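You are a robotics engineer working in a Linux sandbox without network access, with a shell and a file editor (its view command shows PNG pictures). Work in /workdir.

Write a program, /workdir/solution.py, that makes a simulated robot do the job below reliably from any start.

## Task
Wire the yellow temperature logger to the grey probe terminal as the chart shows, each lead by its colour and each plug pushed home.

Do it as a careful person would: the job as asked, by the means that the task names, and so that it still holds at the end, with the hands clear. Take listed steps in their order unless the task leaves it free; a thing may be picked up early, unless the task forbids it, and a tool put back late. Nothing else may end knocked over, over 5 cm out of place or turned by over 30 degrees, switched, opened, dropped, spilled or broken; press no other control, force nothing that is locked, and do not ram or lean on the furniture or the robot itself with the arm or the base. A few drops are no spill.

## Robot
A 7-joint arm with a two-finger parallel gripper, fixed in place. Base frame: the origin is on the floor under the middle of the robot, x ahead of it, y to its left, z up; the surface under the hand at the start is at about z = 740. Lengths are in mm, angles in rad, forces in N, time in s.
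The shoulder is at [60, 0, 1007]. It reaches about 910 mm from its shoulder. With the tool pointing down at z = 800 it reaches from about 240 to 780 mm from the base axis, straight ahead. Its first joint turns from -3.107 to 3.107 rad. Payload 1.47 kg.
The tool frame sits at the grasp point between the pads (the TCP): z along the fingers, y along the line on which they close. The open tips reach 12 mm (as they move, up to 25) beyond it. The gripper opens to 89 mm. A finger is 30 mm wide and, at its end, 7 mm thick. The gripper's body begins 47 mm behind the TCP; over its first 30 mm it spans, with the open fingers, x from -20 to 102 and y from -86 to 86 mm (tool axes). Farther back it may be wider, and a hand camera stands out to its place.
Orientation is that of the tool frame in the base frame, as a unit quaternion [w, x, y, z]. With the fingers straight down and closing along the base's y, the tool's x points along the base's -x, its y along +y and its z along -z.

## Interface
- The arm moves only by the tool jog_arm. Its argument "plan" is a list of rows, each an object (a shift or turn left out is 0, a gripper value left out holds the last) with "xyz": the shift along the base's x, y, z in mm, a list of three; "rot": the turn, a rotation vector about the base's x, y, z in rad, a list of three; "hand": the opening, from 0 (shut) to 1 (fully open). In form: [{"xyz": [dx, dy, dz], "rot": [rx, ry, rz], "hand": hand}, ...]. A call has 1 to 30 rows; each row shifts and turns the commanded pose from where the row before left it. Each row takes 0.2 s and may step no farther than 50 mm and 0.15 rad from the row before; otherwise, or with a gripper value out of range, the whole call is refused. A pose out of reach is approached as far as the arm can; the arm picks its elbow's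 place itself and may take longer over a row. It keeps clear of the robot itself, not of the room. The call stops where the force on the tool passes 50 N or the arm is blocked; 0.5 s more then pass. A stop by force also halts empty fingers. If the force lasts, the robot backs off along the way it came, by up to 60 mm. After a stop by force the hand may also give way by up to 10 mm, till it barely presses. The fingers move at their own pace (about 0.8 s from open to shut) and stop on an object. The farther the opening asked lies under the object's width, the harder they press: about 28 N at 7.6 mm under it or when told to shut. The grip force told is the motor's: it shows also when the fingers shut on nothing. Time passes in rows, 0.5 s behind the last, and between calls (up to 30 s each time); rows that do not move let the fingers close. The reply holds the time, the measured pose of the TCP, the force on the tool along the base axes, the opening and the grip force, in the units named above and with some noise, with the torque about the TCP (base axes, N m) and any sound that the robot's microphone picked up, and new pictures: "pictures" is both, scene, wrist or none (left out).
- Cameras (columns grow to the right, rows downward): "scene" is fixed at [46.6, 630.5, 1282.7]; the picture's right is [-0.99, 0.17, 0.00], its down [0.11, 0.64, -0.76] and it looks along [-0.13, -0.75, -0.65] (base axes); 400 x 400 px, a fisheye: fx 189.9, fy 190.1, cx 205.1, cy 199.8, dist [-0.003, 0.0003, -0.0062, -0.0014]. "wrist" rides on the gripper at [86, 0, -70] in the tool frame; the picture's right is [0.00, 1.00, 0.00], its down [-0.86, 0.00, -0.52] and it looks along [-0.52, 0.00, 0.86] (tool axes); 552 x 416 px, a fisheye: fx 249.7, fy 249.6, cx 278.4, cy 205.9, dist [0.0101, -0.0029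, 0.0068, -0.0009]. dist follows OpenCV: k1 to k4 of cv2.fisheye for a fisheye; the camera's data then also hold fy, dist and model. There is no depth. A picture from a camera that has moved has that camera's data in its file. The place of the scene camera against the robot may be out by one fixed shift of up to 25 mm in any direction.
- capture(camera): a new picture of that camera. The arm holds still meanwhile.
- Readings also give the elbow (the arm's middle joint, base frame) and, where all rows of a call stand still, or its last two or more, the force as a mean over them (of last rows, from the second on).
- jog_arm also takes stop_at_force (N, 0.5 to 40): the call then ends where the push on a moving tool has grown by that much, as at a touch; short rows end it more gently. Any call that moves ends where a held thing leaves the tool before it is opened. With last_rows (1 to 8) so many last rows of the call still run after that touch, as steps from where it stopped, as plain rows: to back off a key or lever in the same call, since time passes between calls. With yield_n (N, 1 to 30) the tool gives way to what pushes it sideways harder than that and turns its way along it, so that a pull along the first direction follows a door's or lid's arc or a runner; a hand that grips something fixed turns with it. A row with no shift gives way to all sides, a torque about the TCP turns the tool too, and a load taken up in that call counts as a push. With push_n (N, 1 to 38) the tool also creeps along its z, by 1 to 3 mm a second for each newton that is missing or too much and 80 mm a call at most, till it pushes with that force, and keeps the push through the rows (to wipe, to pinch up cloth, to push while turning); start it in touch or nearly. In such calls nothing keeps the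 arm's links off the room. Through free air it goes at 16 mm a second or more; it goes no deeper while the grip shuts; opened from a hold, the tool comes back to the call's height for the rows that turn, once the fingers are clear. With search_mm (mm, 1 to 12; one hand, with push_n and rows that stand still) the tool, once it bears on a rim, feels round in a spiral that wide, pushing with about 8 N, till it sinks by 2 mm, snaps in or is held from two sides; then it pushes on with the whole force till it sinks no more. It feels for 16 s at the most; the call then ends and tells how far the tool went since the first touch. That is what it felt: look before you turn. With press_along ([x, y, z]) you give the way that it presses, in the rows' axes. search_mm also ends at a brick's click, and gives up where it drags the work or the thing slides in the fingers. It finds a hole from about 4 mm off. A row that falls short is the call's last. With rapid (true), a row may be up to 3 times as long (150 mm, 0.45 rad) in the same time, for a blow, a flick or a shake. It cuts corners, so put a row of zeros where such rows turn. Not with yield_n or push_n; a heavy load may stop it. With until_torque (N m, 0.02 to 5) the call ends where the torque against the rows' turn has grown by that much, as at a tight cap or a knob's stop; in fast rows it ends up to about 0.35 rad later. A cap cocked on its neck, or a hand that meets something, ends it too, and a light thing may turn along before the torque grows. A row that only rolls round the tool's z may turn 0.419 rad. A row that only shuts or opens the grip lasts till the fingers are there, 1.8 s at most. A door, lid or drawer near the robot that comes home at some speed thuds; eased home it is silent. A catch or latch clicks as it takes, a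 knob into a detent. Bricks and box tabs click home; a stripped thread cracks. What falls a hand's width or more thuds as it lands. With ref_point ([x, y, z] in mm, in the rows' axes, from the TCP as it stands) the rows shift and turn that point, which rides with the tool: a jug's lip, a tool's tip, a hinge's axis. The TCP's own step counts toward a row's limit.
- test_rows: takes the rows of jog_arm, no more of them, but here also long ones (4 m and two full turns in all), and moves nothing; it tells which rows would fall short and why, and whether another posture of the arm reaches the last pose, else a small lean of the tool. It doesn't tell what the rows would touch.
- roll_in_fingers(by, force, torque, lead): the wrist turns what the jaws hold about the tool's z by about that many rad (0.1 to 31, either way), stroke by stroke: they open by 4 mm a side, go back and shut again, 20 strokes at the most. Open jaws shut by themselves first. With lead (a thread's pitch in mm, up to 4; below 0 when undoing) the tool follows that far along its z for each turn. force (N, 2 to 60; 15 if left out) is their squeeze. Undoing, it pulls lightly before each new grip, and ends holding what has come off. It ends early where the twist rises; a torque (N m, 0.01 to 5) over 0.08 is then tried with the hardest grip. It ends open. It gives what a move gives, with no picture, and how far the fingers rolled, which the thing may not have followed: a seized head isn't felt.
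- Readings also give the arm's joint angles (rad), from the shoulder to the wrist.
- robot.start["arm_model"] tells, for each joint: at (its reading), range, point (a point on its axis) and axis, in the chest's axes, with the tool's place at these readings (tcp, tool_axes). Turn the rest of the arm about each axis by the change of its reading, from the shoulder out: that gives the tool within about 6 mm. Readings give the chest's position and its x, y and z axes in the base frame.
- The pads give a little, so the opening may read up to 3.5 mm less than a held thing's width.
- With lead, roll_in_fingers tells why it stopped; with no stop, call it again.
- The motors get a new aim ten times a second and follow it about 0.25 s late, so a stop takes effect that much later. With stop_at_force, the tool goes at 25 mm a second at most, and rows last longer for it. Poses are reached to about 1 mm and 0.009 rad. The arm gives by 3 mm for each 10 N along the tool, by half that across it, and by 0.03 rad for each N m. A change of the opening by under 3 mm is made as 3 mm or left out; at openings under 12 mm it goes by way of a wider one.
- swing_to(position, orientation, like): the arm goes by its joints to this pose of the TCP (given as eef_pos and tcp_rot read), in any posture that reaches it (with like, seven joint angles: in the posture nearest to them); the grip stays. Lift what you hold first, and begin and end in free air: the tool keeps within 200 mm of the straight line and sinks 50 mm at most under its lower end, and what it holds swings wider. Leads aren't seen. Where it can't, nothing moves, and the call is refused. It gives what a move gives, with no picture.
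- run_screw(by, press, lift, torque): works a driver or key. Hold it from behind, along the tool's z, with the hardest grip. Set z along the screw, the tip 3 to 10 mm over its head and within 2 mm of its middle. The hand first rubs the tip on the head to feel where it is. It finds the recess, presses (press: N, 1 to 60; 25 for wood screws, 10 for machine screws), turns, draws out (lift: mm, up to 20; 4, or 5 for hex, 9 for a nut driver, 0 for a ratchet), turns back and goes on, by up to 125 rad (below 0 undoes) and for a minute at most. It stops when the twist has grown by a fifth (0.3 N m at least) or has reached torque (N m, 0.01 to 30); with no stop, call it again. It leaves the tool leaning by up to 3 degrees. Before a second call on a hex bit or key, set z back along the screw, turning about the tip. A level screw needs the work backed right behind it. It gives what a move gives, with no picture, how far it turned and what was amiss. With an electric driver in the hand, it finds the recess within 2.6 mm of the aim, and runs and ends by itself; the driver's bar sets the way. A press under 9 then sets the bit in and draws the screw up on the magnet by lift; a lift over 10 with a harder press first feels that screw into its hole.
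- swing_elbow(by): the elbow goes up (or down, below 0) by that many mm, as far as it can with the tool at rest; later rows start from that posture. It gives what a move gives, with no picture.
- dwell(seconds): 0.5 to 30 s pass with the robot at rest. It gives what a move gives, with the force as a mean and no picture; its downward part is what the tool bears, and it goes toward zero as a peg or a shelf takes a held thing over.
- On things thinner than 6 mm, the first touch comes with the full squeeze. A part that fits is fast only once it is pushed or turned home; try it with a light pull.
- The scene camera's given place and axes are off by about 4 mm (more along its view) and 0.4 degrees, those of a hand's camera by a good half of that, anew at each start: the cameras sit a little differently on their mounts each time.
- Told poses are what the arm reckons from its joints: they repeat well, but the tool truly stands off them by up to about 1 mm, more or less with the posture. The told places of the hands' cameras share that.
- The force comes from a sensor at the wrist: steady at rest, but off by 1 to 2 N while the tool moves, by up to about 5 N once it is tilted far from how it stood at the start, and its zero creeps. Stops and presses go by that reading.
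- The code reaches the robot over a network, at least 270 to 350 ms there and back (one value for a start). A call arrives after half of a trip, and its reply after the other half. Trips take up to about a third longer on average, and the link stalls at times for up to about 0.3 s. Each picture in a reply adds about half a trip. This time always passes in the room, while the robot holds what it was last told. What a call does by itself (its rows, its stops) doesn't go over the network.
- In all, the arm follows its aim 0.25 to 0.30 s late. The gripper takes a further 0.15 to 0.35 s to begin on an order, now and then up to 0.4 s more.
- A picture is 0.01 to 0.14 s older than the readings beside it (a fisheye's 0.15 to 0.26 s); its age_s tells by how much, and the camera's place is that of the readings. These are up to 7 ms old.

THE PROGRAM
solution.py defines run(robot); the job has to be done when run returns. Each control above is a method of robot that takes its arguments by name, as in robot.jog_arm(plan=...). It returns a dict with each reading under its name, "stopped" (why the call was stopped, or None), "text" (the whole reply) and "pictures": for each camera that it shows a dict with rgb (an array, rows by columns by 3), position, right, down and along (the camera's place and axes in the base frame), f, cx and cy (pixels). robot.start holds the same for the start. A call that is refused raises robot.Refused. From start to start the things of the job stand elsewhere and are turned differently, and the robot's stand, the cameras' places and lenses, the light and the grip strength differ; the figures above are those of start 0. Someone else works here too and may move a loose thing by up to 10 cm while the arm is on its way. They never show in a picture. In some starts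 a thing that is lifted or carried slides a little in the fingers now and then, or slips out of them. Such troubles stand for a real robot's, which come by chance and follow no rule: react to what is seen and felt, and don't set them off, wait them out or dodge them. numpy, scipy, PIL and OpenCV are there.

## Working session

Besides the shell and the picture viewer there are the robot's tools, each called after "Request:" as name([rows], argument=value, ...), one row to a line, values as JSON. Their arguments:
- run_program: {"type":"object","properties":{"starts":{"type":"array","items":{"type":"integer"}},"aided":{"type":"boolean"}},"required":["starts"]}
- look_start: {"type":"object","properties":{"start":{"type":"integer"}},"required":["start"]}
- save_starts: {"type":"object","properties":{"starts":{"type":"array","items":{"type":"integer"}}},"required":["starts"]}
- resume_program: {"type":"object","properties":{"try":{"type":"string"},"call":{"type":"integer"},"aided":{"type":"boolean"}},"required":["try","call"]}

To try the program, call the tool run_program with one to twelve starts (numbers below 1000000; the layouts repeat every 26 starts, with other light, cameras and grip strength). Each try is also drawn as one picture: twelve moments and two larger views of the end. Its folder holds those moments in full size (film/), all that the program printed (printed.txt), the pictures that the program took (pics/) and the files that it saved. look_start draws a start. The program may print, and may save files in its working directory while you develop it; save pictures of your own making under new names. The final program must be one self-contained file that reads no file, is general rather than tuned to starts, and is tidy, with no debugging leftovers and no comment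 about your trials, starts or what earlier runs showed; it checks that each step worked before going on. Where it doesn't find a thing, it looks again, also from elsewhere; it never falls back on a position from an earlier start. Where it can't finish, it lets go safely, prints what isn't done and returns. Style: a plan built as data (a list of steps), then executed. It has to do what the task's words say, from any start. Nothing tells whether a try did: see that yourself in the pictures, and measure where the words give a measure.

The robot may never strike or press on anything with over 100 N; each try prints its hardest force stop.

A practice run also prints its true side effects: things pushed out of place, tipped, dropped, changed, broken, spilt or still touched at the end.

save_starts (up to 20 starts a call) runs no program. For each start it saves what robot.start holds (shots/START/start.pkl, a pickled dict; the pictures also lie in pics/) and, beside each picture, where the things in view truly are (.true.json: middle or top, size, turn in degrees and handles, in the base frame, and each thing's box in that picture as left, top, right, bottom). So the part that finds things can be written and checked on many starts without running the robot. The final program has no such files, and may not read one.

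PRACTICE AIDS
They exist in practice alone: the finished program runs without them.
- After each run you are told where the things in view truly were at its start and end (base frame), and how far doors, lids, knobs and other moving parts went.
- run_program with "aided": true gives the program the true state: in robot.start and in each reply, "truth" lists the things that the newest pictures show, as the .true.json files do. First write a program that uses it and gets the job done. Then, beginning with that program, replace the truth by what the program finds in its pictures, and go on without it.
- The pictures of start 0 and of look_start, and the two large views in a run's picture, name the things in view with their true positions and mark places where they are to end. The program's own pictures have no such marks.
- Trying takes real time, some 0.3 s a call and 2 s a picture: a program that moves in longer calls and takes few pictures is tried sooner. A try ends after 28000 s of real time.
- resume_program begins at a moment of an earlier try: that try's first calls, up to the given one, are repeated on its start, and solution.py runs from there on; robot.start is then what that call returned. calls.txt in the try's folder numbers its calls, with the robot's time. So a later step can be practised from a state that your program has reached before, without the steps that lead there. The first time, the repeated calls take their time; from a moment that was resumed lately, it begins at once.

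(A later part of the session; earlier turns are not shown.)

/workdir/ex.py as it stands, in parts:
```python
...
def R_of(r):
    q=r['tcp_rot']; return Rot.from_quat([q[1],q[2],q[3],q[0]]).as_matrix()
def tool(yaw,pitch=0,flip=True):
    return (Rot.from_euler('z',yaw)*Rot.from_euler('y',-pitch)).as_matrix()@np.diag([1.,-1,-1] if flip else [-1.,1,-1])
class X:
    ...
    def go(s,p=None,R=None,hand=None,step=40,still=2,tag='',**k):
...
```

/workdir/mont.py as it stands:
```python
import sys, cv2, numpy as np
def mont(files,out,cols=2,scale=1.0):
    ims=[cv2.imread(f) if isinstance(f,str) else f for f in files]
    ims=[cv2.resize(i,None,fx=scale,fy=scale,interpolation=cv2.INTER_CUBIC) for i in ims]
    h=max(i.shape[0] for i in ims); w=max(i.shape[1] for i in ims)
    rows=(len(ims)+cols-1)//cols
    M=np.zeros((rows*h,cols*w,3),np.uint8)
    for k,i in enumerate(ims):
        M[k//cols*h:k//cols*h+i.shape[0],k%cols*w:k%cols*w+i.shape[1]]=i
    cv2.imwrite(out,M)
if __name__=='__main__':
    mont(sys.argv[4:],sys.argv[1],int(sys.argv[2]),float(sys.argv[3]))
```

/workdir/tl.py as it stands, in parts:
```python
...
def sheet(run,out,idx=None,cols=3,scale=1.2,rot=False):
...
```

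Request:
resume_program(try="005_start5", call=15, aided=true)

```text
start 5: the program ran to its end; ended at 151 s after 65 calls; force stops 0; side effects: tl white lead a is still touched; picture: runs/006_start5/film.png
truly, at the start (base frame, mm): blue lead middle [389.0, 191.0, 748.0]; blue plug middle [516.0, 270.0, 751.0], turned -64.0 degrees; blue plug middle [525.0, 188.0, 751.0], turned -72.0 degrees; white lead middle [361.0, -56.0, 748.0]; white plug middle [479.0, -21.0, 751.0], turned -93.0 degrees; white plug middle [513.0, -76.0, 751.0], turned -90.0 degrees; green lead middle [336.0, 443.0, 747.0]; green plug middle [476.0, 459.0, 751.0], turned -127.0 degrees; green plug middle [436.0, 315.0, 751.0], turned -117.0 degrees; red lead middle [448.0, -113.0, 747.0]; red plug middle [594.0, -154.0, 751.0], turned -116.0 degrees; red plug middle [545.0, -165.0, 751.0], turned -78.0 degrees; orange lead middle [427.0, 397.0, 747.0]; orange plug middle [582.0, 444.0, 751.0], turned -74.0 degrees; orange plug middle [531.0, 327.0, 751.0], turned -72.0 degrees; black lead middle [442.0, 177.0, 748.0]
truly, at the end (base frame, mm): blue lead middle [389.0, 191.0, 748.0]; blue plug middle [516.0, 270.0, 751.0], turned -64.0 degrees; blue plug middle [525.0, 188.0, 751.0], turned -72.0 degrees; white lead middle [425.0, 47.0, 755.0]; white plug middle [582.0, 96.0, 788.0], turned -93.0 degrees; white plug middle [516.0, -79.0, 751.0], turned -115.0 degrees; green lead middle [336.0, 443.0, 747.0]; green plug middle [476.0, 459.0, 751.0], turned -127.0 degrees; green plug middle [436.0, 315.0, 751.0], turned -117.0 degrees; red lead middle [448.0, -112.0, 747.0]; red plug middle [546.0, -166.0, 751.0], turned -80.0 degrees; orange lead middle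 [427.0, 397.0, 747.0]; orange plug middle [582.0, 444.0, 751.0], turned -74.0 degrees; orange plug middle [531.0, 327.0, 751.0], turned -72.0 degrees; black lead middle [442.0, 177.0, 748.0]; black plug middle [529.0, 66.0, 751.0], turned -130.0 degrees
: [568.6, 97.7, 810.9] | wrist_force: [-14.4, 2.2, 1.2] | mean force: [-14.21, 2.25, 1.21] | ft_torque: [0.06, 0.26, 0.07] | grip_width: 14.4 | grip_force: 27.8 | joint angles: [-2.18, -0.969, 1.922, 1.761, -1.972, -0.942, 2.532] | rot err [0.38 2.29 0.25] cmd [575.    96.34 810.9 ]
## step real 1.4 clock: 143.5 | eef_pos: [569.0, 97.6, 810.9] | wrist_force: [-15.5, 2.3, 1.8] | mean force: [-15.54, 2.14, 1.7] | ft_torque: [0.05, 0.34, 0.06] | grip_width: 14.4 | grip_force: 27.7 | joint angles: [-2.182, -0.972, 1.922, 1.756, -1.972, -0.948, 2.536] | rot err [0.38 2.49 0.25] cmd [576.   96.3 810.9]
## step real 1.4 clock: 145.0 | eef_pos: [569.5, 97.3, 810.8] | wrist_force: [-17.7, 2.0, 1.7] | mean force: [-17.55, 2.08, 1.69] | ft_torque: [0.08, 0.32, 0.07] | grip_width: 14.4 | grip_force: 27.8 | joint angles: [-2.185, -0.976, 1.922, 1.749, -1.974, -0.951, 2.539] | rot err [0.38 2.49 0.25] cmd [577.    96.27 810.9 ]
## step real 1.5 clock: 146.5 | eef_pos: [569.7, 97.3, 810.5] | wrist_force: [-18.1, 2.2, 1.9] | mean force: [-18.07, 2.04, 1.7] | ft_torque: [0.05, 0.36, 0.06] | grip_width: 14.4 | grip_force: 27.6 | joint angles: [-2.187, -0.977, 1.922, 1.747, -1.974, -0.953, 2.539] | rot err [0.39 2.69 0.25] cmd [578.    96.23 810.9 ]
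## step real 1.8 clock: 148.0 | eef_pos: [570.4, 97.5, 809.8] | wrist_force: [-19.6, 2.0, 2.1] | mean force: [-19.45, 1.96, 2.07] | ft_torque: [0.04, 0.41, 0.05] | grip_width: 14.4 | grip_force: 27.7 | joint angles: [-2.19, -0.983, 1.923, 1.74, -1.974, -0.956, 2.543] | rot err [0.4  2.91 0.26] cmd [579.   96.2 810.9]
## step real 1.3 clock: 149.5 | eef_pos: [570.9, 97.4, 809.6] | wrist_force: [-21.4, 1.7, 1.0] | mean force: [-21.55, 1.66, 1.36] | ft_torque: [0.06, 0.45, 0.06] | grip_width: 14.8 | grip_force: 27.9 | joint angles: [-2.194, -0.988, 1.923, 1.731, -1.976, -0.963, 2.548] | rot err [0.41 3.31 0.26] cmd [580.    96.16 810.9 ]
## end real 2.2 clock: 151.1 | eef_pos: [571.2, 97.4, 809.5] | wrist_force: [-20.5, 1.7, 0.8] | mean force: [-20.88, 1.65, 1.03] | ft_torque: [0.06, 0.49, 0.05] | grip_width: 14.8 | grip_force: 28.1 | joint angles: [-2.196, -0.988, 1.923, 1.731, -1.976, -0.963, 2.548] | rot err [0.41 3.31 0.26] cmd [580.    96.16 810.9 ]
[{'name': 'white plug', 'centre': [582.0, 96.0, 788.0], 'size': [15.0, 15.0, 51.0], 'yaw': -93.0, 'tilt': 92, 'foot_top_z': [779.0, 796.0]}, {'name': 'white plug', 'centre': [516.0, -79.0, 751.0], 'size': [15.0, 15.0, 51.0], 'yaw': -115.0, 'tilt': 90, 'foot_top_z': [744.0, 759.0]}]
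```

```bash
cd /workdir; cat > pr.sh <<'E'
sed -e 's/joint angles: [^|]*|//' -e 's/the force on the tool changed.*tool got/FORCE/' -e 's/wrist_force/F/; s/mean force/M/; s/ft_torque/T/; s/eef_pos//; s/grip_width/w/; s/grip_force/gf/; s/clock: //' "$@"
E
sh pr.sh runs/006_start5/printed.txt | grep -e touch -e step -e '## at' | sed -e '/## at/s/real.*//' | cut -c1-220
```

```text
## at 0 0 
## touch real 5.3 41.0 | : [563.1, 97.5, 810.7] | F: [-0.3, -0.1, -0.3] | T: [0.05, 0.05, 0.03] | w: 14.8 | gf: 27.3 |  stopped in row 11: FORCE | rot err [-0.01  0.09 -0.2 ] cmd [565.    96.69 810.9 ]
## at 1 0 
## touch real 4.5 47.3 | : [563.1, 97.6, 810.7] | F: [-0.5, -0.1, -0.1] | T: [0.03, 0.02, 0.02] | w: 14.8 | gf: 27.8 |  stopped in row 11: FORCE | rot err [-0.01  0.09 -0.2 ] cmd [565.    97.69 810.9 ]
## at 2 0 
## touch real 5.1 53.5 | : [563.2, 98.1, 810.7] | F: [-0.2, -0.7, -0.2] | M: [-4.23, -2.04, 1.07] | T: [0.03, -0.02, 0.0] | w: 14.4 | gf: 27.7 |  stopped in row 12: FORCE | rot err [-0.17  0.49 -0.43] cmd [565.    98.69 
## at 3 0 
## touch real 3.2 59.2 | : [560.0, 100.3, 810.2] | F: [-0.4, -0.2, 0.3] | T: [-0.01, 0.0, -0.01] | w: 14.4 | gf: 27.7 |  stopped in row 9: FORCE | rot err [-0.35  1.09 -0.46] cmd [565.    99.69 810.9 ]
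## at -1 0 
## touch real 3.6 64.8 | : [560.5, 96.8, 810.9] | F: [-0.3, 0.2, 0.3] | T: [0.03, 0.03, 0.03] | w: 14.4 | gf: 27.7 |  stopped in row 8: FORCE | rot err [ 0.02  1.28 -0.2 ] cmd [565.    95.69 810.9 ]
## at -2 0 
## touch real 2.7 70.2 | : [559.7, 94.3, 811.5] | F: [-0.5, -0.2, -0.1] | T: [0.02, 0.02, 0.01] | w: 14.4 | gf: 28.2 |  stopped in row 7: FORCE | rot err [ 0.2   0.48 -0.17] cmd [565.    94.69 810.9 ]
## at -3 0 
## touch real 3.0 75.6 | : [559.7, 93.6, 810.8] | F: [-0.1, 0.2, 0.1] | T: [-0.05, 0.06, -0.01] | w: 14.4 | gf: 27.6 |  stopped in row 7: FORCE | rot err [ 0.2   0.48 -0.17] cmd [565.    93.69 810.9 ]
## at 0 1 
## touch real 3.9 81.3 | : [561.2, 97.8, 811.2] | F: [-0.4, 0.4, -0.6] | T: [0.02, 0.07, 0.02] | w: 14.4 | gf: 28.3 |  stopped in row 9: FORCE | rot err [ 0.2   0.48 -0.17] cmd [565.    96.69 811.9 ]
## at 0 2 
## touch real 2.5 86.8 | : [559.6, 96.6, 813.8] | F: [-0.8, -0.1, 0.1] | T: [0.01, 0.0, 0.0] | w: 14.4 | gf: 28.1 |  stopped in row 8: FORCE | rot err [ 0.2   0.48 -0.17] cmd [565.    96.69 812.9 ]
## at 0 3 
## touch real 2.6 92.2 | : [559.8, 97.0, 813.8] | F: [-0.7, -0.1, 0.0] | T: [0.01, 0.0, 0.0] | w: 14.4 | gf: 28.5 |  stopped in row 7: FORCE | rot err [ 0.2   0.48 -0.17] cmd [565.    96.69 813.9 ]
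## at 0 -1 
## touch real 3.9 97.9 | : [561.2, 97.3, 810.0] | F: [-0.7, 0.2, 0.0] | T: [0.02, -0.03, 0.02] | w: 14.4 | gf: 27.4 |  stopped in row 9: FORCE | rot err [ 0.2   0.48 -0.17] cmd [565.    96.69 809.9 ]
## at 0 -2 
## touch real 3.3 103.4 | : [560.0, 97.0, 808.5] | F: [-0.6, 0.1, 0.5] | T: [0.0, -0.02, 0.01] | w: 14.4 | gf: 28.2 |  stopped in row 8: FORCE | rot err [ 0.19  0.29 -0.17] cmd [565.    96.69 808.9 ]
## at 0 -3 
## touch real 3.3 108.8 | : [559.8, 96.8, 807.9] | F: [-0.5, -0.1, 0.1] | T: [0.01, -0.01, 0.01] | w: 14.4 | gf: 28.1 |  stopped in row 8: FORCE | rot err [ 0.2   0.48 -0.17] cmd [565.    96.69 807.9 ]
## at 0 0 
## touch real 4.3 114.4 | : [561.1, 97.2, 810.5] | F: [-0.5, 0.3, -0.3] | T: [0.04, 0.0, 0.03] | w: 14.4 | gf: 28.0 |  stopped in row 9: FORCE | rot err [ 0.2   0.48 -0.17] cmd [565.    96.69 810.9 ]
## step real 1.7 120.6 | : [560.5, 96.8, 811.0] | F: [-1.9, 1.0, -1.1] | M: [-2.07, 0.62, -0.87] | T: [0.06, 0.07, 0.06] | w: 14.4 | gf: 27.9 |  rot err [0.17 0.68 0.03] cmd [561.    96.83 810.9 ]
## step real 1.3 122.1 | : [560.6, 97.0, 811.2] | F: [-2.8, 0.9, -2.0] | M: [-2.78, 0.77, -1.91] | T: [0.05, 0.1, 0.05] | w: 14.4 | gf: 28.0 |  rot err [ 0.21  0.88 -0.17] cmd [562.    96.79 810.9 ]
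## step real 1.6 123.6 | : [560.8, 97.0, 811.2] | F: [-4.5, 1.6, -1.5] | M: [-4.63, 1.65, -1.54] | T: [0.09, 0.14, 0.07] | w: 14.4 | gf: 28.2 |  rot err [0.38 1.07 0.06] cmd [563.    96.76 810.9 ]
## step real 2.3 125.1 | : [562.6, 97.4, 810.6] | F: [-2.3, 2.4, -2.5] | M: [-2.73, 2.27, -2.44] | T: [0.09, 0.18, 0.11] | w: 14.4 | gf: 28.5 |  rot err [0.35 1.07 0.25] cmd [564.    96.72 810.9 ]
## step real 1.6 126.7 | : [562.9, 97.7, 810.5] | F: [-2.9, 1.5, -1.7] | M: [-2.92, 1.42, -1.74] | T: [0.09, 0.21, 0.07] | w: 14.4 | gf: 28.0 |  rot err [0.38 1.07 0.06] cmd [565.    96.69 810.9 ]
## step real 1.7 128.2 | : [564.1, 97.6, 810.7] | F: [-5.3, 2.3, -1.5] | M: [-5.25, 2.16, -1.42] | T: [0.07, 0.17, 0.08] | w: 14.4 | gf: 28.4 |  rot err [0.35 1.27 0.25] cmd [566.    96.65 810.9 ]
## step real 1.4 129.7 | : [564.5, 97.7, 810.7] | F: [-6.3, 1.4, -0.9] | M: [-6.3, 1.28, -0.88] | T: [0.04, 0.2, 0.05] | w: 14.4 | gf: 27.8 |  rot err [0.38 1.27 0.06] cmd [567.    96.62 810.9 ]
## step real 1.6 131.2 | : [564.6, 97.6, 810.8] | F: [-7.0, 2.4, -0.6] | M: [-6.81, 2.24, -0.58] | T: [0.05, 0.17, 0.08] | w: 14.4 | gf: 28.0 |  rot err [0.36 1.5  0.26] cmd [568.    96.58 810.9 ]
## step real 2.1 132.8 | : [566.5, 97.5, 810.8] | F: [-5.7, 1.6, -1.0] | M: [-5.55, 1.92, -0.9] | T: [0.05, 0.19, 0.05] | w: 14.4 | gf: 27.4 |  rot err [0.38 1.27 0.06] cmd [569.    96.55 810.9 ]
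## step real 1.7 134.3 | : [567.1, 97.6, 810.8] | F: [-6.9, 1.6, -0.4] | M: [-6.51, 2.02, -0.35] | T: [0.08, 0.17, 0.07] | w: 14.4 | gf: 28.0 |  rot err [0.38 1.27 0.06] cmd [570.    96.51 810.9 ]
## step real 1.7 135.9 | : [567.6, 97.5, 810.8] | F: [-8.6, 2.5, 0.1] | M: [-8.63, 2.45, 0.04] | T: [0.1, 0.21, 0.1] | w: 14.4 | gf: 27.6 |  rot err [0.36 1.5  0.26] cmd [571.    96.48 810.9 ]
## step real 1.4 137.4 | : [567.9, 97.6, 810.9] | F: [-9.6, 1.3, 0.2] | M: [-9.45, 1.39, 0.1] | T: [0.1, 0.22, 0.07] | w: 14.4 | gf: 28.2 |  rot err [0.2  1.7  0.03] cmd [572.    96.44 810.9 ]
## step real 1.6 138.9 | : [568.4, 97.5, 811.0] | F: [-11.4, 2.5, 0.8] | M: [-11.32, 2.5, 0.6] | T: [0.08, 0.25, 0.09] | w: 14.4 | gf: 27.8 |  rot err [0.37 1.89 0.26] cmd [573.    96.41 810.9 ]
## step real 1.8 140.5 | : [568.5, 97.8, 810.9] | F: [-13.5, 1.2, 1.2] | M: [-13.62, 1.18, 1.14] | T: [0.07, 0.29, 0.05] | w: 14.4 | gf: 27.9 |  rot err [0.4  2.09 0.06] cmd [574.    96.37 810.9 ]
## step real 1.2 142.0 | : [568.6, 97.7, 810.9] | F: [-14.4, 2.2, 1.2] | M: [-14.21, 2.25, 1.21] | T: [0.06, 0.26, 0.07] | w: 14.4 | gf: 27.8 |  rot err [0.38 2.29 0.25] cmd [575.    96.34 810.9 ]
## step real 1.4 143.5 | : [569.0, 97.6, 810.9] | F: [-15.5, 2.3, 1.8] | M: [-15.54, 2.14, 1.7] | T: [0.05, 0.34, 0.06] | w: 14.4 | gf: 27.7 |  rot err [0.38 2.49 0.25] cmd [576.   96.3 810.9]
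## step real 1.4 145.0 | : [569.5, 97.3, 810.8] | F: [-17.7, 2.0, 1.7] | M: [-17.55, 2.08, 1.69] | T: [0.08, 0.32, 0.07] | w: 14.4 | gf: 27.8 |  rot err [0.38 2.49 0.25] cmd [577.    96.27 810.9 ]
## step real 1.5 146.5 | : [569.7, 97.3, 810.5] | F: [-18.1, 2.2, 1.9] | M: [-18.07, 2.04, 1.7] | T: [0.05, 0.36, 0.06] | w: 14.4 | gf: 27.6 |  rot err [0.39 2.69 0.25] cmd [578.    96.23 810.9 ]
## step real 1.8 148.0 | : [570.4, 97.5, 809.8] | F: [-19.6, 2.0, 2.1] | M: [-19.45, 1.96, 2.07] | T: [0.04, 0.41, 0.05] | w: 14.4 | gf: 27.7 |  rot err [0.4  2.91 0.26] cmd [579.   96.2 810.9]
## step real 1.3 149.5 | : [570.9, 97.4, 809.6] | F: [-21.4, 1.7, 1.0] | M: [-21.55, 1.66, 1.36] | T: [0.06, 0.45, 0.06] | w: 14.8 | gf: 27.9 |  rot err [0.41 3.31 0.26] cmd [580.    96.16 810.9 ]
```

```bash
cd /workdir; cat > solution.py <<'E'
import sys; sys.path.insert(0,'/workdir')
from ex import *
def run(robot):
    x=X(robot)
    R0=tool(np.radians(-2.4),.3)
    x.R=tool(np.radians(-2.9),.3); x.p=np.array([555.84,95.36,807.4])
    d=np.array([1,-.04,0]); 
    c=np.array([556,97.6,810.8])
    def tr():
        x.last=robot.capture(camera='wrist')
        print('   TRUTH',[(t['centre'],t['yaw'],t['tilt']) for t in x.last.get('truth',[]) if t['name']=='white plug'])
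    def out():
        r=x.go(tag='still'); x.p=np.array(r['eef_pos']); x.R=R_of(r)
        x.go(x.p-32*d,step=2,tag='pull'); tr()
        x.go(c,R0); tr()
    x.go(c,R0); tr()
    x.go(c+32*d,step=2,stop_at_force=36,tag='C'); tr()
    out()
    x.go(c+4*d)
    x.go(push_n=32,press_along=list(d),still=10,tag='A'); tr()
    out()
    x.go(c+[0,2,-2]); x.go(x.p+3*d)
    ref=np.array([40,0,-23.])
    x.go(push_n=10,search_mm=5,press_along=list(d),ref_point=list(ref),tag='B'); tr()
    x.go(tag='still')
E
```

```text
(no output)
```

Request:
resume_program(try="005_start5", call=15, aided=true)

```text
start 5: the program ran to its end; ended at 78 s after 22 calls; force stops 0; side effects: tl white lead a is still touched; picture: runs/007_start5/film.png
truly, at the start (base frame, mm): blue lead middle [389.0, 191.0, 748.0]; blue plug middle [516.0, 270.0, 751.0], turned -64.0 degrees; blue plug middle [525.0, 188.0, 751.0], turned -72.0 degrees; white lead middle [361.0, -56.0, 748.0]; white plug middle [479.0, -21.0, 751.0], turned -93.0 degrees; white plug middle [513.0, -76.0, 751.0], turned -90.0 degrees; green lead middle [336.0, 443.0, 747.0]; green plug middle [476.0, 459.0, 751.0], turned -127.0 degrees; green plug middle [436.0, 315.0, 751.0], turned -117.0 degrees; red lead middle [448.0, -113.0, 747.0]; red plug middle [594.0, -154.0, 751.0], turned -116.0 degrees; red plug middle [545.0, -165.0, 751.0], turned -78.0 degrees; orange lead middle [427.0, 397.0, 747.0]; orange plug middle [582.0, 444.0, 751.0], turned -74.0 degrees; orange plug middle [531.0, 327.0, 751.0], turned -72.0 degrees; black lead middle [442.0, 177.0, 748.0]
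truly, at the end (base frame, mm): blue lead middle [389.0, 191.0, 748.0]; blue plug middle [516.0, 270.0, 751.0], turned -64.0 degrees; blue plug middle [525.0, 188.0, 751.0], turned -72.0 degrees; white lead middle [423.0, 33.0, 757.0]; white plug middle [585.0, 96.0, 788.0], turned -92.0 degrees; white plug middle [513.0, -78.0, 752.0], turned -91.0 degrees; green lead middle [336.0, 443.0, 747.0]; green plug middle [476.0, 459.0, 751.0], turned -127.0 degrees; green plug middle [436.0, 315.0, 751.0], turned -117.0 degrees; red lead middle [448.0, -112.0, 747.0]; red plug middle [546.0, -166.0, 751.0], turned -79.0 degrees; orange lead middle [427.0, 397.0, 747.0]; orange plug middle [582.0, 444.0, 751.0], turned -74.0 degrees; orange plug middle [531.0, 327.0, 751.0], turned -72.0 degrees; black lead middle [442.0, 177.0, 748.0]; black plug middle [529.0, 66.0, 751.0], turned -130.0 degrees
 14.8 | grip_force: 27.9 | joint angles: [-2.225, -0.932, 1.993, 1.731, -2.025, -0.888, 2.557] | rot err [0.42 0.88 0.2 ] cmd [576.5  97.2 807.7]
## pull real 4.1 clock: 64.1 | eef_pos: [568.2, 97.6, 810.4] | wrist_force: [20.2, 1.3, -16.1] | mean force: [20.26, 1.26, -16.25] | ft_torque: [0.05, -0.24, 0.04] | grip_width: 14.8 | grip_force: 28.1 | joint angles: [-2.143, -0.855, 1.969, 1.874, -1.983, -0.777, 2.482] | rot err [-0.66 -6.47 -0.5 ] cmd [544.5   98.48 807.7 ]
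   TRUTH [([585.0, 96.0, 789.0], -92.0, 88), ([513.0, -78.0, 752.0], -91.0, 90)]
##  real 1.2 clock: 66.2 | eef_pos: [568.7, 97.7, 810.7] | wrist_force: [-2.8, 1.7, -14.5] | mean force: [-2.61, 1.41, -14.37] | ft_torque: [0.07, 0.23, 0.0] | grip_width: 14.8 | grip_force: 27.8 | joint angles: [-2.154, -0.89, 1.96, 1.831, -2.0, -0.822, 2.515] | rot err [-0.82 -3.14 -0.17] cmd [556.   97.6 810.8]
   TRUTH [([585.0, 96.0, 789.0], -92.0, 88), ([513.0, -78.0, 752.0], -91.0, 90)]
##  real 1.2 clock: 68.2 | eef_pos: [568.7, 97.8, 810.7] | wrist_force: [-4.8, -0.6, -11.0] | mean force: [-4.66, -0.76, -10.99] | ft_torque: [0.01, 0.22, 0.06] | grip_width: 14.8 | grip_force: 27.8 | joint angles: [-2.152, -0.892, 1.957, 1.829, -2.0, -0.824, 2.519] | rot err [-1.19 -3.14 -0.43] cmd [556.   99.6 808.8]
##  real 1.1 clock: 69.7 | eef_pos: [568.6, 97.9, 810.7] | wrist_force: [-11.5, -1.1, -8.9] | mean force: [-11.48, -1.11, -8.84] | ft_torque: [0.03, 0.29, 0.02] | grip_width: 14.8 | grip_force: 27.6 | joint angles: [-2.155, -0.901, 1.955, 1.819, -2.004, -0.834, 2.527] | rot err [-1.18 -2.54 -0.43] cmd [559.    99.48 808.8 ]
## B real 6.3 clock: 75.8 | eef_pos: [568.6, 97.0, 809.1] | wrist_force: [-3.5, 0.9, -1.8] | mean force: [-8.84, -0.23, -2.52] | ft_torque: [0.04, 0.11, 0.06] | grip_width: 14.8 | grip_force: 28.3 | joint angles: [-2.155, -0.874, 1.96, 1.869, -1.951, -0.805, 2.454] | the tool went since the first touch: [-0.1, -0.8, -1.6] | stopped in row 3: it sank and bears again, or is held from two sides; the commanded pose is now the measured one | rot err [ 0.89 -4.99  0.29] cmd [559.    99.48 808.8 ]
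   TRUTH [([585.0, 96.0, 788.0], -92.0, 90), ([513.0, -78.0, 752.0], -91.0, 90)]
## still real 1.0 clock: 77.8 | eef_pos: [568.6, 97.0, 809.1] | wrist_force: [-3.9, 0.7, -1.8] | mean force: [-3.87, 0.87, -1.66] | ft_torque: [0.08, 0.08, 0.06] | grip_width: 14.8 | grip_force: 28.1 | joint angles: [-2.155, -0.874, 1.96, 1.869, -1.951, -0.805, 2.454] | rot err [ 0.89 -4.99  0.29] cmd [568.6  97.  809.1]
```

```bash
cd /workdir; sh pr.sh runs/007_start5/printed.txt | cut -c1-420
```

```text
##  real 1.6 37.9 | : [556.1, 97.7, 810.0] | F: [-0.3, 0.0, -0.3] | M: [-0.42, -0.04, -0.25] | T: [-0.01, -0.04, 0.0] | w: 14.8 | gf: 28.3 |  rot err [ 0.06 -0.11 -0.25] cmd [556.   97.6 810.8]
   TRUTH [([569.0, 97.0, 787.0], -92.0, 90), ([513.0, -78.0, 752.0], -90.0, 90)]
## C real 7.1 43.1 | : [577.1, 97.2, 807.4] | F: [-24.0, 0.3, 1.8] | M: [-23.89, 0.46, 2.03] | T: [0.07, 0.45, 0.03] | w: 14.8 | gf: 27.8 |  rot err [0.28 3.51 0.17] cmd [588.    96.32 810.8 ]
   TRUTH [([584.0, 96.0, 788.0], -93.0, 92), ([513.0, -78.0, 752.0], -91.0, 90)]
## still real 1.3 45.2 | : [577.2, 97.2, 807.4] | F: [-23.7, 0.4, 2.0] | M: [-23.76, 0.47, 2.0] | T: [0.13, 0.51, 0.01] | w: 14.8 | gf: 27.8 |  rot err [0.28 3.51 0.17] cmd [588.    96.32 810.8 ]
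## pull real 4.8 50.0 | : [564.9, 97.8, 808.7] | F: [20.3, 0.9, -10.9] | M: [20.26, 0.97, -10.91] | T: [0.07, -0.18, 0.05] | w: 14.8 | gf: 27.3 |  rot err [-0.26 -5.45 -0.43] cmd [545.2   98.48 807.4 ]
   TRUTH [([584.0, 96.0, 789.0], -92.0, 87), ([513.0, -78.0, 752.0], -91.0, 90)]
##  real 1.2 52.1 | : [564.8, 97.7, 808.7] | F: [-2.3, 1.5, -10.2] | M: [-1.96, 1.64, -9.93] | T: [0.07, 0.24, 0.04] | w: 14.8 | gf: 27.9 |  rot err [-0.02 -2.54 -0.05] cmd [556.   97.6 810.8]
   TRUTH [([584.0, 96.0, 789.0], -92.0, 87), ([513.0, -78.0, 752.0], -91.0, 90)]
##  real 1.1 54.2 | : [565.0, 97.7, 808.8] | F: [-11.3, 0.7, -7.6] | M: [-11.28, 0.72, -7.66] | T: [0.04, 0.34, 0.01] | w: 14.8 | gf: 28.3 |  rot err [ 0.   -1.55 -0.06] cmd [560.    97.44 810.8 ]
## A real 2.8 57.4 | : [576.5, 97.2, 807.7] | F: [-31.9, 0.2, -3.6] | M: [-25.84, 0.68, -5.02] | T: [0.02, 0.57, 0.05] | w: 14.8 | gf: 27.9 |  rot err [0.45 0.88 0.  ] cmd [560.    97.44 810.8 ]
   TRUTH [([585.0, 96.0, 789.0], -93.0, 88), ([513.0, -78.0, 752.0], -91.0, 90)]
## still real 1.3 59.4 | : [576.5, 97.2, 807.7] | F: [-31.8, 0.2, -3.4] | M: [-31.74, 0.22, -3.58] | T: [0.03, 0.62, 0.05] | w: 14.8 | gf: 27.9 |  rot err [0.42 0.88 0.2 ] cmd [576.5  97.2 807.7]
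## pull real 4.1 64.1 | : [568.2, 97.6, 810.4] | F: [20.2, 1.3, -16.1] | M: [20.26, 1.26, -16.25] | T: [0.05, -0.24, 0.04] | w: 14.8 | gf: 28.1 |  rot err [-0.66 -6.47 -0.5 ] cmd [544.5   98.48 807.7 ]
   TRUTH [([585.0, 96.0, 789.0], -92.0, 88), ([513.0, -78.0, 752.0], -91.0, 90)]
##  real 1.2 66.2 | : [568.7, 97.7, 810.7] | F: [-2.8, 1.7, -14.5] | M: [-2.61, 1.41, -14.37] | T: [0.07, 0.23, 0.0] | w: 14.8 | gf: 27.8 |  rot err [-0.82 -3.14 -0.17] cmd [556.   97.6 810.8]
   TRUTH [([585.0, 96.0, 789.0], -92.0, 88), ([513.0, -78.0, 752.0], -91.0, 90)]
##  real 1.2 68.2 | : [568.7, 97.8, 810.7] | F: [-4.8, -0.6, -11.0] | M: [-4.66, -0.76, -10.99] | T: [0.01, 0.22, 0.06] | w: 14.8 | gf: 27.8 |  rot err [-1.19 -3.14 -0.43] cmd [556.   99.6 808.8]
##  real 1.1 69.7 | : [568.6, 97.9, 810.7] | F: [-11.5, -1.1, -8.9] | M: [-11.48, -1.11, -8.84] | T: [0.03, 0.29, 0.02] | w: 14.8 | gf: 27.6 |  rot err [-1.18 -2.54 -0.43] cmd [559.    99.48 808.8 ]
## B real 6.3 75.8 | : [568.6, 97.0, 809.1] | F: [-3.5, 0.9, -1.8] | M: [-8.84, -0.23, -2.52] | T: [0.04, 0.11, 0.06] | w: 14.8 | gf: 28.3 |  the tool went since the first touch: [-0.1, -0.8, -1.6] | stopped in row 3: it sank and bears again, or is held from two sides; the commanded pose is now the measured one | rot err [ 0.89 -4.99  0.29] cmd [559.    99.48 808.8 ]
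   TRUTH [([585.0, 96.0, 788.0], -92.0, 90), ([513.0, -78.0, 752.0], -91.0, 90)]
## still real 1.0 77.8 | : [568.6, 97.0, 809.1] | F: [-3.9, 0.7, -1.8] | M: [-3.87, 0.87, -1.66] | T: [0.08, 0.08, 0.06] | w: 14.8 | gf: 28.1 |  rot err [ 0.89 -4.99  0.29] cmd [568.6  97.  809.1]
```

```bash
cd /workdir; cat > solution.py <<'E'
import sys; sys.path.insert(0,'/workdir')
from ex import *
def run(robot):
    x=X(robot)
    R0=tool(np.radians(-2.4),.3)
    x.R=tool(np.radians(-2.9),.3); x.p=np.array([555.84,95.36,807.4])
    d=np.array([1,-.04,0]); 
    c=np.array([556,97.6,810.8])
    def tr():
        x.last=robot.capture(camera='wrist')
        print('   TRUTH',[(t['centre'],t['yaw'],t['tilt']) for t in x.last.get('truth',[]) if t['name']=='white plug'])
    x.go(c+[0,2,-2],R0); x.go(x.p+2*d)
    ref=np.array([40,0,-23.])
    r=x.go(push_n=9,search_mm=5,press_along=list(d),ref_point=list(ref),tag='B'); tr()
    x.R=R_of(r)
    x.go(tag='still')
    x.go(hand=.25,still=3,tag='open'); tr()
    x.go(c+[-20,0.8,-4],R0,step=10); tr()
    x.go(hand=9/89,still=5,tag='fork'); tr()
    r=x.go(x.p+45*d,step=1.5,stop_at_force=38,tag='push'); tr()
    print(r.keys())
    x.go(x.p-10*d); x.go(hand=.25,still=3); x.go(x.p+[-20,0,40],tool(0,.8)); tr()
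E
sed -i 's/rows=\[{.xyz.:list(d\/n)/n=min(n,30-still); &/' ex.py; grep -n "30-still" ex.py
```

```text
19:        n=min(n,30-still); rows=[{'xyz':list(d/n),'rot':list(rv/n)} for _ in range(n)]+[{}]*still
```

Request:
resume_program(try="005_start5", call=15, aided=true)

```text
start 5: the program ran to its end; ended at 67 s after 17 calls; force stops 0; side effects: none; picture: runs/008_start5/film.png
truly, at the start (base frame, mm): blue lead middle [389.0, 191.0, 748.0]; blue plug middle [516.0, 270.0, 751.0], turned -64.0 degrees; blue plug middle [525.0, 188.0, 751.0], turned -72.0 degrees; white lead middle [361.0, -56.0, 748.0]; white plug middle [479.0, -21.0, 751.0], turned -93.0 degrees; white plug middle [513.0, -76.0, 751.0], turned -90.0 degrees; green lead middle [336.0, 443.0, 747.0]; green plug middle [476.0, 459.0, 751.0], turned -127.0 degrees; green plug middle [436.0, 315.0, 751.0], turned -117.0 degrees; red lead middle [448.0, -113.0, 747.0]; red plug middle [594.0, -154.0, 751.0], turned -116.0 degrees; red plug middle [545.0, -165.0, 751.0], turned -78.0 degrees; orange lead middle [427.0, 397.0, 747.0]; orange plug middle [582.0, 444.0, 751.0], turned -74.0 degrees; orange plug middle [531.0, 327.0, 751.0], turned -72.0 degrees; black lead middle [442.0, 177.0, 748.0]
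truly, at the end (base frame, mm): blue lead middle [389.0, 191.0, 748.0]; blue plug middle [516.0, 270.0, 751.0], turned -64.0 degrees; blue plug middle [525.0, 188.0, 751.0], turned -72.0 degrees; white lead middle [420.0, 31.0, 756.0]; white plug middle [580.0, 96.0, 787.0], turned -92.0 degrees; white plug middle [513.0, -78.0, 752.0], turned -92.0 degrees; green lead middle [336.0, 443.0, 747.0]; green plug middle [476.0, 459.0, 751.0], turned -127.0 degrees; green plug middle [436.0, 315.0, 751.0], turned -117.0 degrees; red lead middle [448.0, -112.0, 747.0]; red plug middle [594.0, -154.0, 751.0], turned -116.0 degrees; red plug middle [546.0, -166.0, 751.0], turned -79.0 degrees; orange lead middle [427.0, 397.0, 747.0]; orange plug middle [582.0, 444.0, 751.0], turned -74.0 degrees; orange plug middle [531.0, 327.0, 751.0], turned -72.0 degrees; black lead middle [442.0, 177.0, 748.0]
ce: [0.05, 0.04, 0.21] | ft_torque: [-0.02, 0.04, -0.01] | grip_width: 22.4 | grip_force: 0.0 | joint angles: [-2.096, -0.817, 1.955, 1.957, -2.025, -0.785, 2.484] | rot err [ 0.2  -0.11  0.18] cmd [536.   98.4 806.8]
   TRUTH [([580.0, 96.0, 788.0], -92.0, 91), ([513.0, -78.0, 752.0], -92.0, 89)]
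## fork real 1.1 clock: 55.2 | eef_pos: [535.6, 98.1, 806.4] | wrist_force: [0.2, 0.2, 0.2] | mean force: [0.09, 0.01, 0.12] | ft_torque: [-0.03, 0.06, -0.01] | grip_width: 8.8 | grip_force: 0.1 | joint angles: [-2.096, -0.817, 1.955, 1.957, -2.025, -0.787, 2.484] | rot err [ 0.2  -0.11  0.18] cmd [536.   98.4 806.8]
   TRUTH [([580.0, 96.0, 788.0], -92.0, 92), ([513.0, -78.0, 752.0], -92.0, 89)]
## push real 4.5 clock: 60.1 | eef_pos: [544.3, 98.3, 804.3] | wrist_force: [-4.1, -0.2, 0.8] | ft_torque: [0.04, -0.01, 0.01] | grip_width: 8.8 | grip_force: 0.2 | joint angles: [-2.157, -0.883, 1.972, 1.848, -2.046, -0.876, 2.534] | stopped in row 17: the force on the tool changed by as much as was asked; the commanded pose now lies on the row's line, as far along as the tool got | rot err [0.31 4.92 0.17] cmd [581.   96.6 806.8]
   TRUTH [([580.0, 96.0, 787.0], -92.0, 93), ([513.0, -78.0, 752.0], -92.0, 89)]
dict_keys(['stopped', 'text', 'clock', 'eef_pos', 'tcp_rot', 'wrist_force', 'ft_torque', 'grip_width', 'grip_force', 'joint angles', 'elbow', "joints allow a turn about the tool's z of", 'chest position', 'chest axes', 'stopped in row 17', 'truth', 'pictures'])
##  real 1.4 clock: 62.2 | eef_pos: [534.6, 98.6, 804.9] | wrist_force: [0.0, -0.4, -0.1] | mean force: [-0.2, -0.3, -0.19] | ft_torque: [0.05, 0.0, 0.02] | grip_width: 8.8 | grip_force: 0.0 | joint angles: [-2.122, -0.855, 1.958, 1.904, -2.042, -0.85, 2.513] | rot err [0.49 4.1  0.2 ] cmd [534.3  98.7 804.3]
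##  real 0.9 clock: 64.4 | eef_pos: [534.6, 98.7, 804.8] | wrist_force: [0.0, -0.3, -0.1] | mean force: [0.05, -0.46, -0.19] | ft_torque: [0.04, 0.0, 0.01] | grip_width: 21.6 | grip_force: 0.0 | joint angles: [-2.124, -0.855, 1.96, 1.904, -2.042, -0.85, 2.513] | rot err [0.49 4.1  0.2 ] cmd [534.3  98.7 804.3]
##  real 0.9 clock: 66.7 | eef_pos: [515.3, 98.8, 845.4] | wrist_force: [-0.5, -0.6, -0.3] | mean force: [-0.24, -0.72, -0.2] | ft_torque: [0.05, -0.06, 0.07] | grip_width: 21.6 | grip_force: 0.1 | joint angles: [-2.473, -0.068, 2.641, 2.44, -2.443, 0.143, 2.594] | rot err [-0.08  3.75  0.18] cmd [514.3  98.7 844.3]
   TRUTH [([580.0, 96.0, 787.0], -92.0, 92), ([513.0, -78.0, 752.0], -92.0, 89)]
```

```bash
cd /workdir; sh pr.sh runs/008_start5/printed.txt | cut -c1-420; python3 -c "
from tl import *
sheet('008','v/a.png',range(0,16),3,1.1)"
```

```text
##  real 1.7 37.9 | : [555.9, 99.6, 807.9] | F: [-0.2, -0.1, -0.1] | M: [-0.28, -0.07, -0.11] | T: [0.0, -0.01, 0.0] | w: 14.8 | gf: 28.3 |  rot err [ 0.06 -0.11 -0.25] cmd [556.   99.6 808.8]
##  real 1.7 39.4 | : [558.0, 99.7, 808.0] | F: [0.1, -0.1, 0.0] | M: [0.0, 0.03, -0.05] | T: [0.0, 0.03, 0.0] | w: 14.8 | gf: 27.9 |  rot err [ 0.06 -0.11 -0.25] cmd [558.    99.52 808.8 ]
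## B real 8.5 45.2 | : [567.5, 97.3, 810.0] | F: [-0.4, 0.4, -0.3] | M: [-6.69, 0.72, 0.07] | T: [-0.01, -0.03, 0.01] | w: 14.4 | gf: 27.2 |  the tool went since the first touch: [7.7, -2.9, 1.9] | stopped in row 3: it sank and bears again, or is held from two sides; the commanded pose is now the measured one | rot err [ 0.06  1.08 -0.06] cmd [558.    99.52 808.8 ]
   TRUTH [([580.0, 96.0, 788.0], -92.0, 91), ([513.0, -78.0, 752.0], -92.0, 89)]
## still real 1.1 47.3 | : [567.5, 97.3, 810.0] | F: [0.4, -0.2, -0.2] | M: [0.26, 0.04, -0.24] | T: [0.02, -0.05, 0.01] | w: 14.4 | gf: 28.5 |  rot err [-0.  -0.2  0. ] cmd [567.5  97.3 810. ]
## open real 1.2 49.4 | : [567.5, 97.3, 810.0] | F: [-0.4, 0.1, -0.2] | M: [-0.23, -0.03, -0.13] | T: [-0.02, -0.05, 0.0] | w: 22.4 | gf: 0.2 |  rot err [-0.  -0.2  0. ] cmd [567.5  97.3 810. ]
   TRUTH [([580.0, 96.0, 788.0], -92.0, 91), ([513.0, -78.0, 752.0], -92.0, 89)]
##  real 0.9 52.1 | : [535.5, 98.1, 806.5] | F: [0.2, 0.1, 0.1] | M: [0.05, 0.04, 0.21] | T: [-0.02, 0.04, -0.01] | w: 22.4 | gf: 0.0 |  rot err [ 0.2  -0.11  0.18] cmd [536.   98.4 806.8]
   TRUTH [([580.0, 96.0, 788.0], -92.0, 91), ([513.0, -78.0, 752.0], -92.0, 89)]
## fork real 1.1 55.2 | : [535.6, 98.1, 806.4] | F: [0.2, 0.2, 0.2] | M: [0.09, 0.01, 0.12] | T: [-0.03, 0.06, -0.01] | w: 8.8 | gf: 0.1 |  rot err [ 0.2  -0.11  0.18] cmd [536.   98.4 806.8]
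   TRUTH [([580.0, 96.0, 788.0], -92.0, 92), ([513.0, -78.0, 752.0], -92.0, 89)]
## push real 4.5 60.1 | : [544.3, 98.3, 804.3] | F: [-4.1, -0.2, 0.8] | T: [0.04, -0.01, 0.01] | w: 8.8 | gf: 0.2 |  stopped in row 17: FORCE | rot err [0.31 4.92 0.17] cmd [581.   96.6 806.8]
   TRUTH [([580.0, 96.0, 787.0], -92.0, 93), ([513.0, -78.0, 752.0], -92.0, 89)]
dict_keys(['stopped', 'text', 'clock', '', 'tcp_rot', 'F', 'T', 'w', 'gf', 'joint angles', 'elbow', "joints allow a turn about the tool's z of", 'chest position', 'chest axes', 'stopped in row 17', 'truth', 'pictures'])
##  real 1.4 62.2 | : [534.6, 98.6, 804.9] | F: [0.0, -0.4, -0.1] | M: [-0.2, -0.3, -0.19] | T: [0.05, 0.0, 0.02] | w: 8.8 | gf: 0.0 |  rot err [0.49 4.1  0.2 ] cmd [534.3  98.7 804.3]
##  real 0.9 64.4 | : [534.6, 98.7, 804.8] | F: [0.0, -0.3, -0.1] | M: [0.05, -0.46, -0.19] | T: [0.04, 0.0, 0.01] | w: 21.6 | gf: 0.0 |  rot err [0.49 4.1  0.2 ] cmd [534.3  98.7 804.3]
##  real 0.9 66.7 | : [515.3, 98.8, 845.4] | F: [-0.5, -0.6, -0.3] | M: [-0.24, -0.72, -0.2] | T: [0.05, -0.06, 0.07] | w: 21.6 | gf: 0.1 |  rot err [-0.08  3.75  0.18] cmd [514.3  98.7 844.3]
   TRUTH [([580.0, 96.0, 787.0], -92.0, 92), ([513.0, -78.0, 752.0], -92.0, 89)]
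```

```bash
cd /workdir; sed -n 15,30p runs/008_start5/calls.txt; cat > solution.py <<'E'
import sys; sys.path.insert(0,'/workdir')
from ex import *
def run(robot):
    x=X(robot)
    d=np.array([1,-.04,0]); 
    def tr():
        x.last=robot.capture(camera='wrist')
        print('   TRUTH',[(t['centre'],t['yaw'],t['tilt']) for t in x.last.get('truth',[]) if t['name']=='white plug'])
    for f in (12,15,18,21,24,27):
        r=x.go(push_n=f,search_mm=1,press_along=list(d),ref_point=[35,0,-22],tag='V1 %d'%f); tr()
        x.R=R_of(r)
        if 'heard' in r: break
E
cp solution.py v1.py
cat > v2.py <<'E'
import sys; sys.path.insert(0,'/workdir')
from ex import *
def run(robot):
    x=X(robot)
    d=np.array([1,-.04,0]); 
    def tr():
        x.last=robot.capture(camera='wrist')
        print('   TRUTH',[(t['centre'],t['yaw'],t['tilt']) for t in x.last.get('truth',[]) if t['name']=='white plug'])
    x.go(hand=.25,still=3,tag='open')
    x.go([544,98.0,800],tool(np.radians(-2.4),.04),step=10); tr()
    x.go(hand=9/89,still=5,tag='fork')
    for f in (8,12,16,20,24,28,32,36):
        r=x.go(push_n=f,yield_n=1,press_along=list(d),ref_point=[15,0,-12],still=6,tag='V2 %d'%f); tr()
        x.R=R_of(r)
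        if 'heard' in r: break
E
```

```text
15 36.2 s jog_arm
16 37.9 s jog_arm
17 39.4 s jog_arm
18 45.2 s jog_arm
19 45.7 s capture
20 47.3 s jog_arm
21 49.4 s jog_arm
22 49.9 s capture
23 52.1 s jog_arm
24 52.6 s capture
25 55.2 s jog_arm
26 55.6 s capture
27 60.1 s jog_arm
28 60.5 s capture
29 62.2 s jog_arm
30 64.4 s jog_arm
```

Request:
resume_program(try="008_start5", call=20, aided=true)

```text
start 5: the program ran to its end; ended at 126 s after 10 calls; force stops 0; side effects: tl white lead a is still touched; picture: runs/009_start5/film.png
truly, at the start (base frame, mm): blue lead middle [389.0, 191.0, 748.0]; blue plug middle [516.0, 270.0, 751.0], turned -64.0 degrees; blue plug middle [525.0, 188.0, 751.0], turned -72.0 degrees; white lead middle [361.0, -56.0, 748.0]; white plug middle [479.0, -21.0, 751.0], turned -93.0 degrees; white plug middle [513.0, -76.0, 751.0], turned -90.0 degrees; green lead middle [336.0, 443.0, 747.0]; green plug middle [476.0, 459.0, 751.0], turned -127.0 degrees; green plug middle [436.0, 315.0, 751.0], turned -117.0 degrees; red lead middle [448.0, -113.0, 747.0]; red plug middle [594.0, -154.0, 751.0], turned -116.0 degrees; red plug middle [545.0, -165.0, 751.0], turned -78.0 degrees; orange lead middle [427.0, 397.0, 747.0]; orange plug middle [582.0, 444.0, 751.0], turned -74.0 degrees; orange plug middle [531.0, 327.0, 751.0], turned -72.0 degrees; black lead middle [442.0, 177.0, 748.0]
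truly, at the end (base frame, mm): blue lead middle [389.0, 191.0, 748.0]; blue plug middle [516.0, 270.0, 751.0], turned -64.0 degrees; blue plug middle [525.0, 188.0, 751.0], turned -72.0 degrees; white lead middle [424.0, 33.0, 756.0]; white plug middle [586.0, 96.0, 788.0], turned -93.0 degrees; white plug middle [513.0, -78.0, 752.0], turned -92.0 degrees; green lead middle [336.0, 443.0, 747.0]; green plug middle [476.0, 459.0, 751.0], turned -127.0 degrees; green plug middle [436.0, 315.0, 751.0], turned -117.0 degrees; red lead middle [448.0, -112.0, 747.0]; red plug middle [546.0, -166.0, 751.0], turned -79.0 degrees; orange lead middle [427.0, 397.0, 747.0]; orange plug middle [582.0, 444.0, 751.0], turned -74.0 degrees; orange plug middle [531.0, 327.0, 751.0], turned -72.0 degrees; black lead middle [442.0, 177.0, 748.0]; black plug middle [529.0, 66.0, 751.0], turned -130.0 degrees
## V1 12 real 29.5 clock: 64.8 | eef_pos: [569.9, 97.3, 810.0] | wrist_force: [-7.1, -0.4, -0.8] | mean force: [-7.89, 0.19, -0.19] | ft_torque: [-0.01, 0.22, -0.02] | grip_width: 14.4 | grip_force: 28.1 | joint angles: [-2.182, -0.981, 1.916, 1.754, -1.965, -0.951, 2.525] | the tool went since the first touch: [1.8, 0.0, 0.1] | rot err [0.23 1.61 0.03] cmd [567.7  97.3 810. ]
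   TRUTH [([582.0, 96.0, 788.0], -93.0, 91), ([513.0, -78.0, 752.0], -92.0, 89)]
## V1 15 real 27.9 clock: 82.5 | eef_pos: [570.4, 97.2, 810.2] | wrist_force: [-8.1, -0.8, -0.8] | mean force: [-8.04, 0.16, -0.54] | ft_torque: [0.04, 0.2, -0.01] | grip_width: 14.4 | grip_force: 27.9 | joint angles: [-2.162, -1.026, 1.868, 1.761, -1.906, -0.993, 2.496] | the tool went since the first touch: [0.7, -0.1, 0.0] | rot err [ 0.17 -0.2   0.23] cmd [569.9  97.3 810. ]
   TRUTH [([583.0, 96.0, 788.0], -93.0, 91), ([513.0, -78.0, 752.0], -92.0, 89)]
## V1 18 real 32.4 clock: 100.2 | eef_pos: [571.5, 97.5, 810.2] | wrist_force: [-8.2, 1.1, -0.9] | mean force: [-8.01, 0.66, -0.34] | ft_torque: [0.02, 0.2, 0.03] | grip_width: 14.8 | grip_force: 27.8 | joint angles: [-2.154, -1.068, 1.831, 1.756, -1.866, -1.033, 2.487] | the tool went since the first touch: [1.1, 0.1, 0.1] | rot err [ 0.06  0.2  -0.4 ] cmd [570.4  97.2 810.2]
   TRUTH [([583.0, 96.0, 788.0], -93.0, 91), ([513.0, -78.0, 752.0], -92.0, 90)]
## V1 21 real 31.7 clock: 117.9 | eef_pos: [572.8, 97.5, 810.4] | wrist_force: [-8.2, -0.1, -0.8] | mean force: [-7.97, 0.15, -0.67] | ft_torque: [0.02, 0.21, 0.0] | grip_width: 14.8 | grip_force: 27.7 | joint angles: [-2.149, -1.101, 1.801, 1.752, -1.831, -1.063, 2.475] | the tool went since the first touch: [1.3, 0.0, 0.1] | rot err [-0.03  0.    0.2 ] cmd [571.5  97.5 810.2]
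   TRUTH [([585.0, 96.0, 788.0], -93.0, 91), ([513.0, -78.0, 752.0], -92.0, 90)]
## V1 24 real 11.3 clock: 125.7 | eef_pos: [574.0, 97.2, 809.7] | wrist_force: [2.2, 0.0, -0.4] | mean force: [-8.65, -0.16, -0.97] | ft_torque: [-0.01, 0.03, 0.02] | grip_width: 14.8 | grip_force: 28.0 | joint angles: [-2.142, -1.091, 1.799, 1.789, -1.794, -1.049, 2.433] | the tool went since the first touch: [1.0, -0.5, -0.6] | heard: snap | stopped in row 3: it sank and bears again, or is held from two sides; the commanded pose is now the measured one | rot err [ 1.57 -2.04  0.02] cmd [572.8  97.5 810.4]
   TRUTH [([586.0, 96.0, 788.0], -93.0, 92), ([513.0, -78.0, 752.0], -92.0, 90)]
```

```bash
cd /workdir; cp v2.py solution.py
```

```text
(no output)
```

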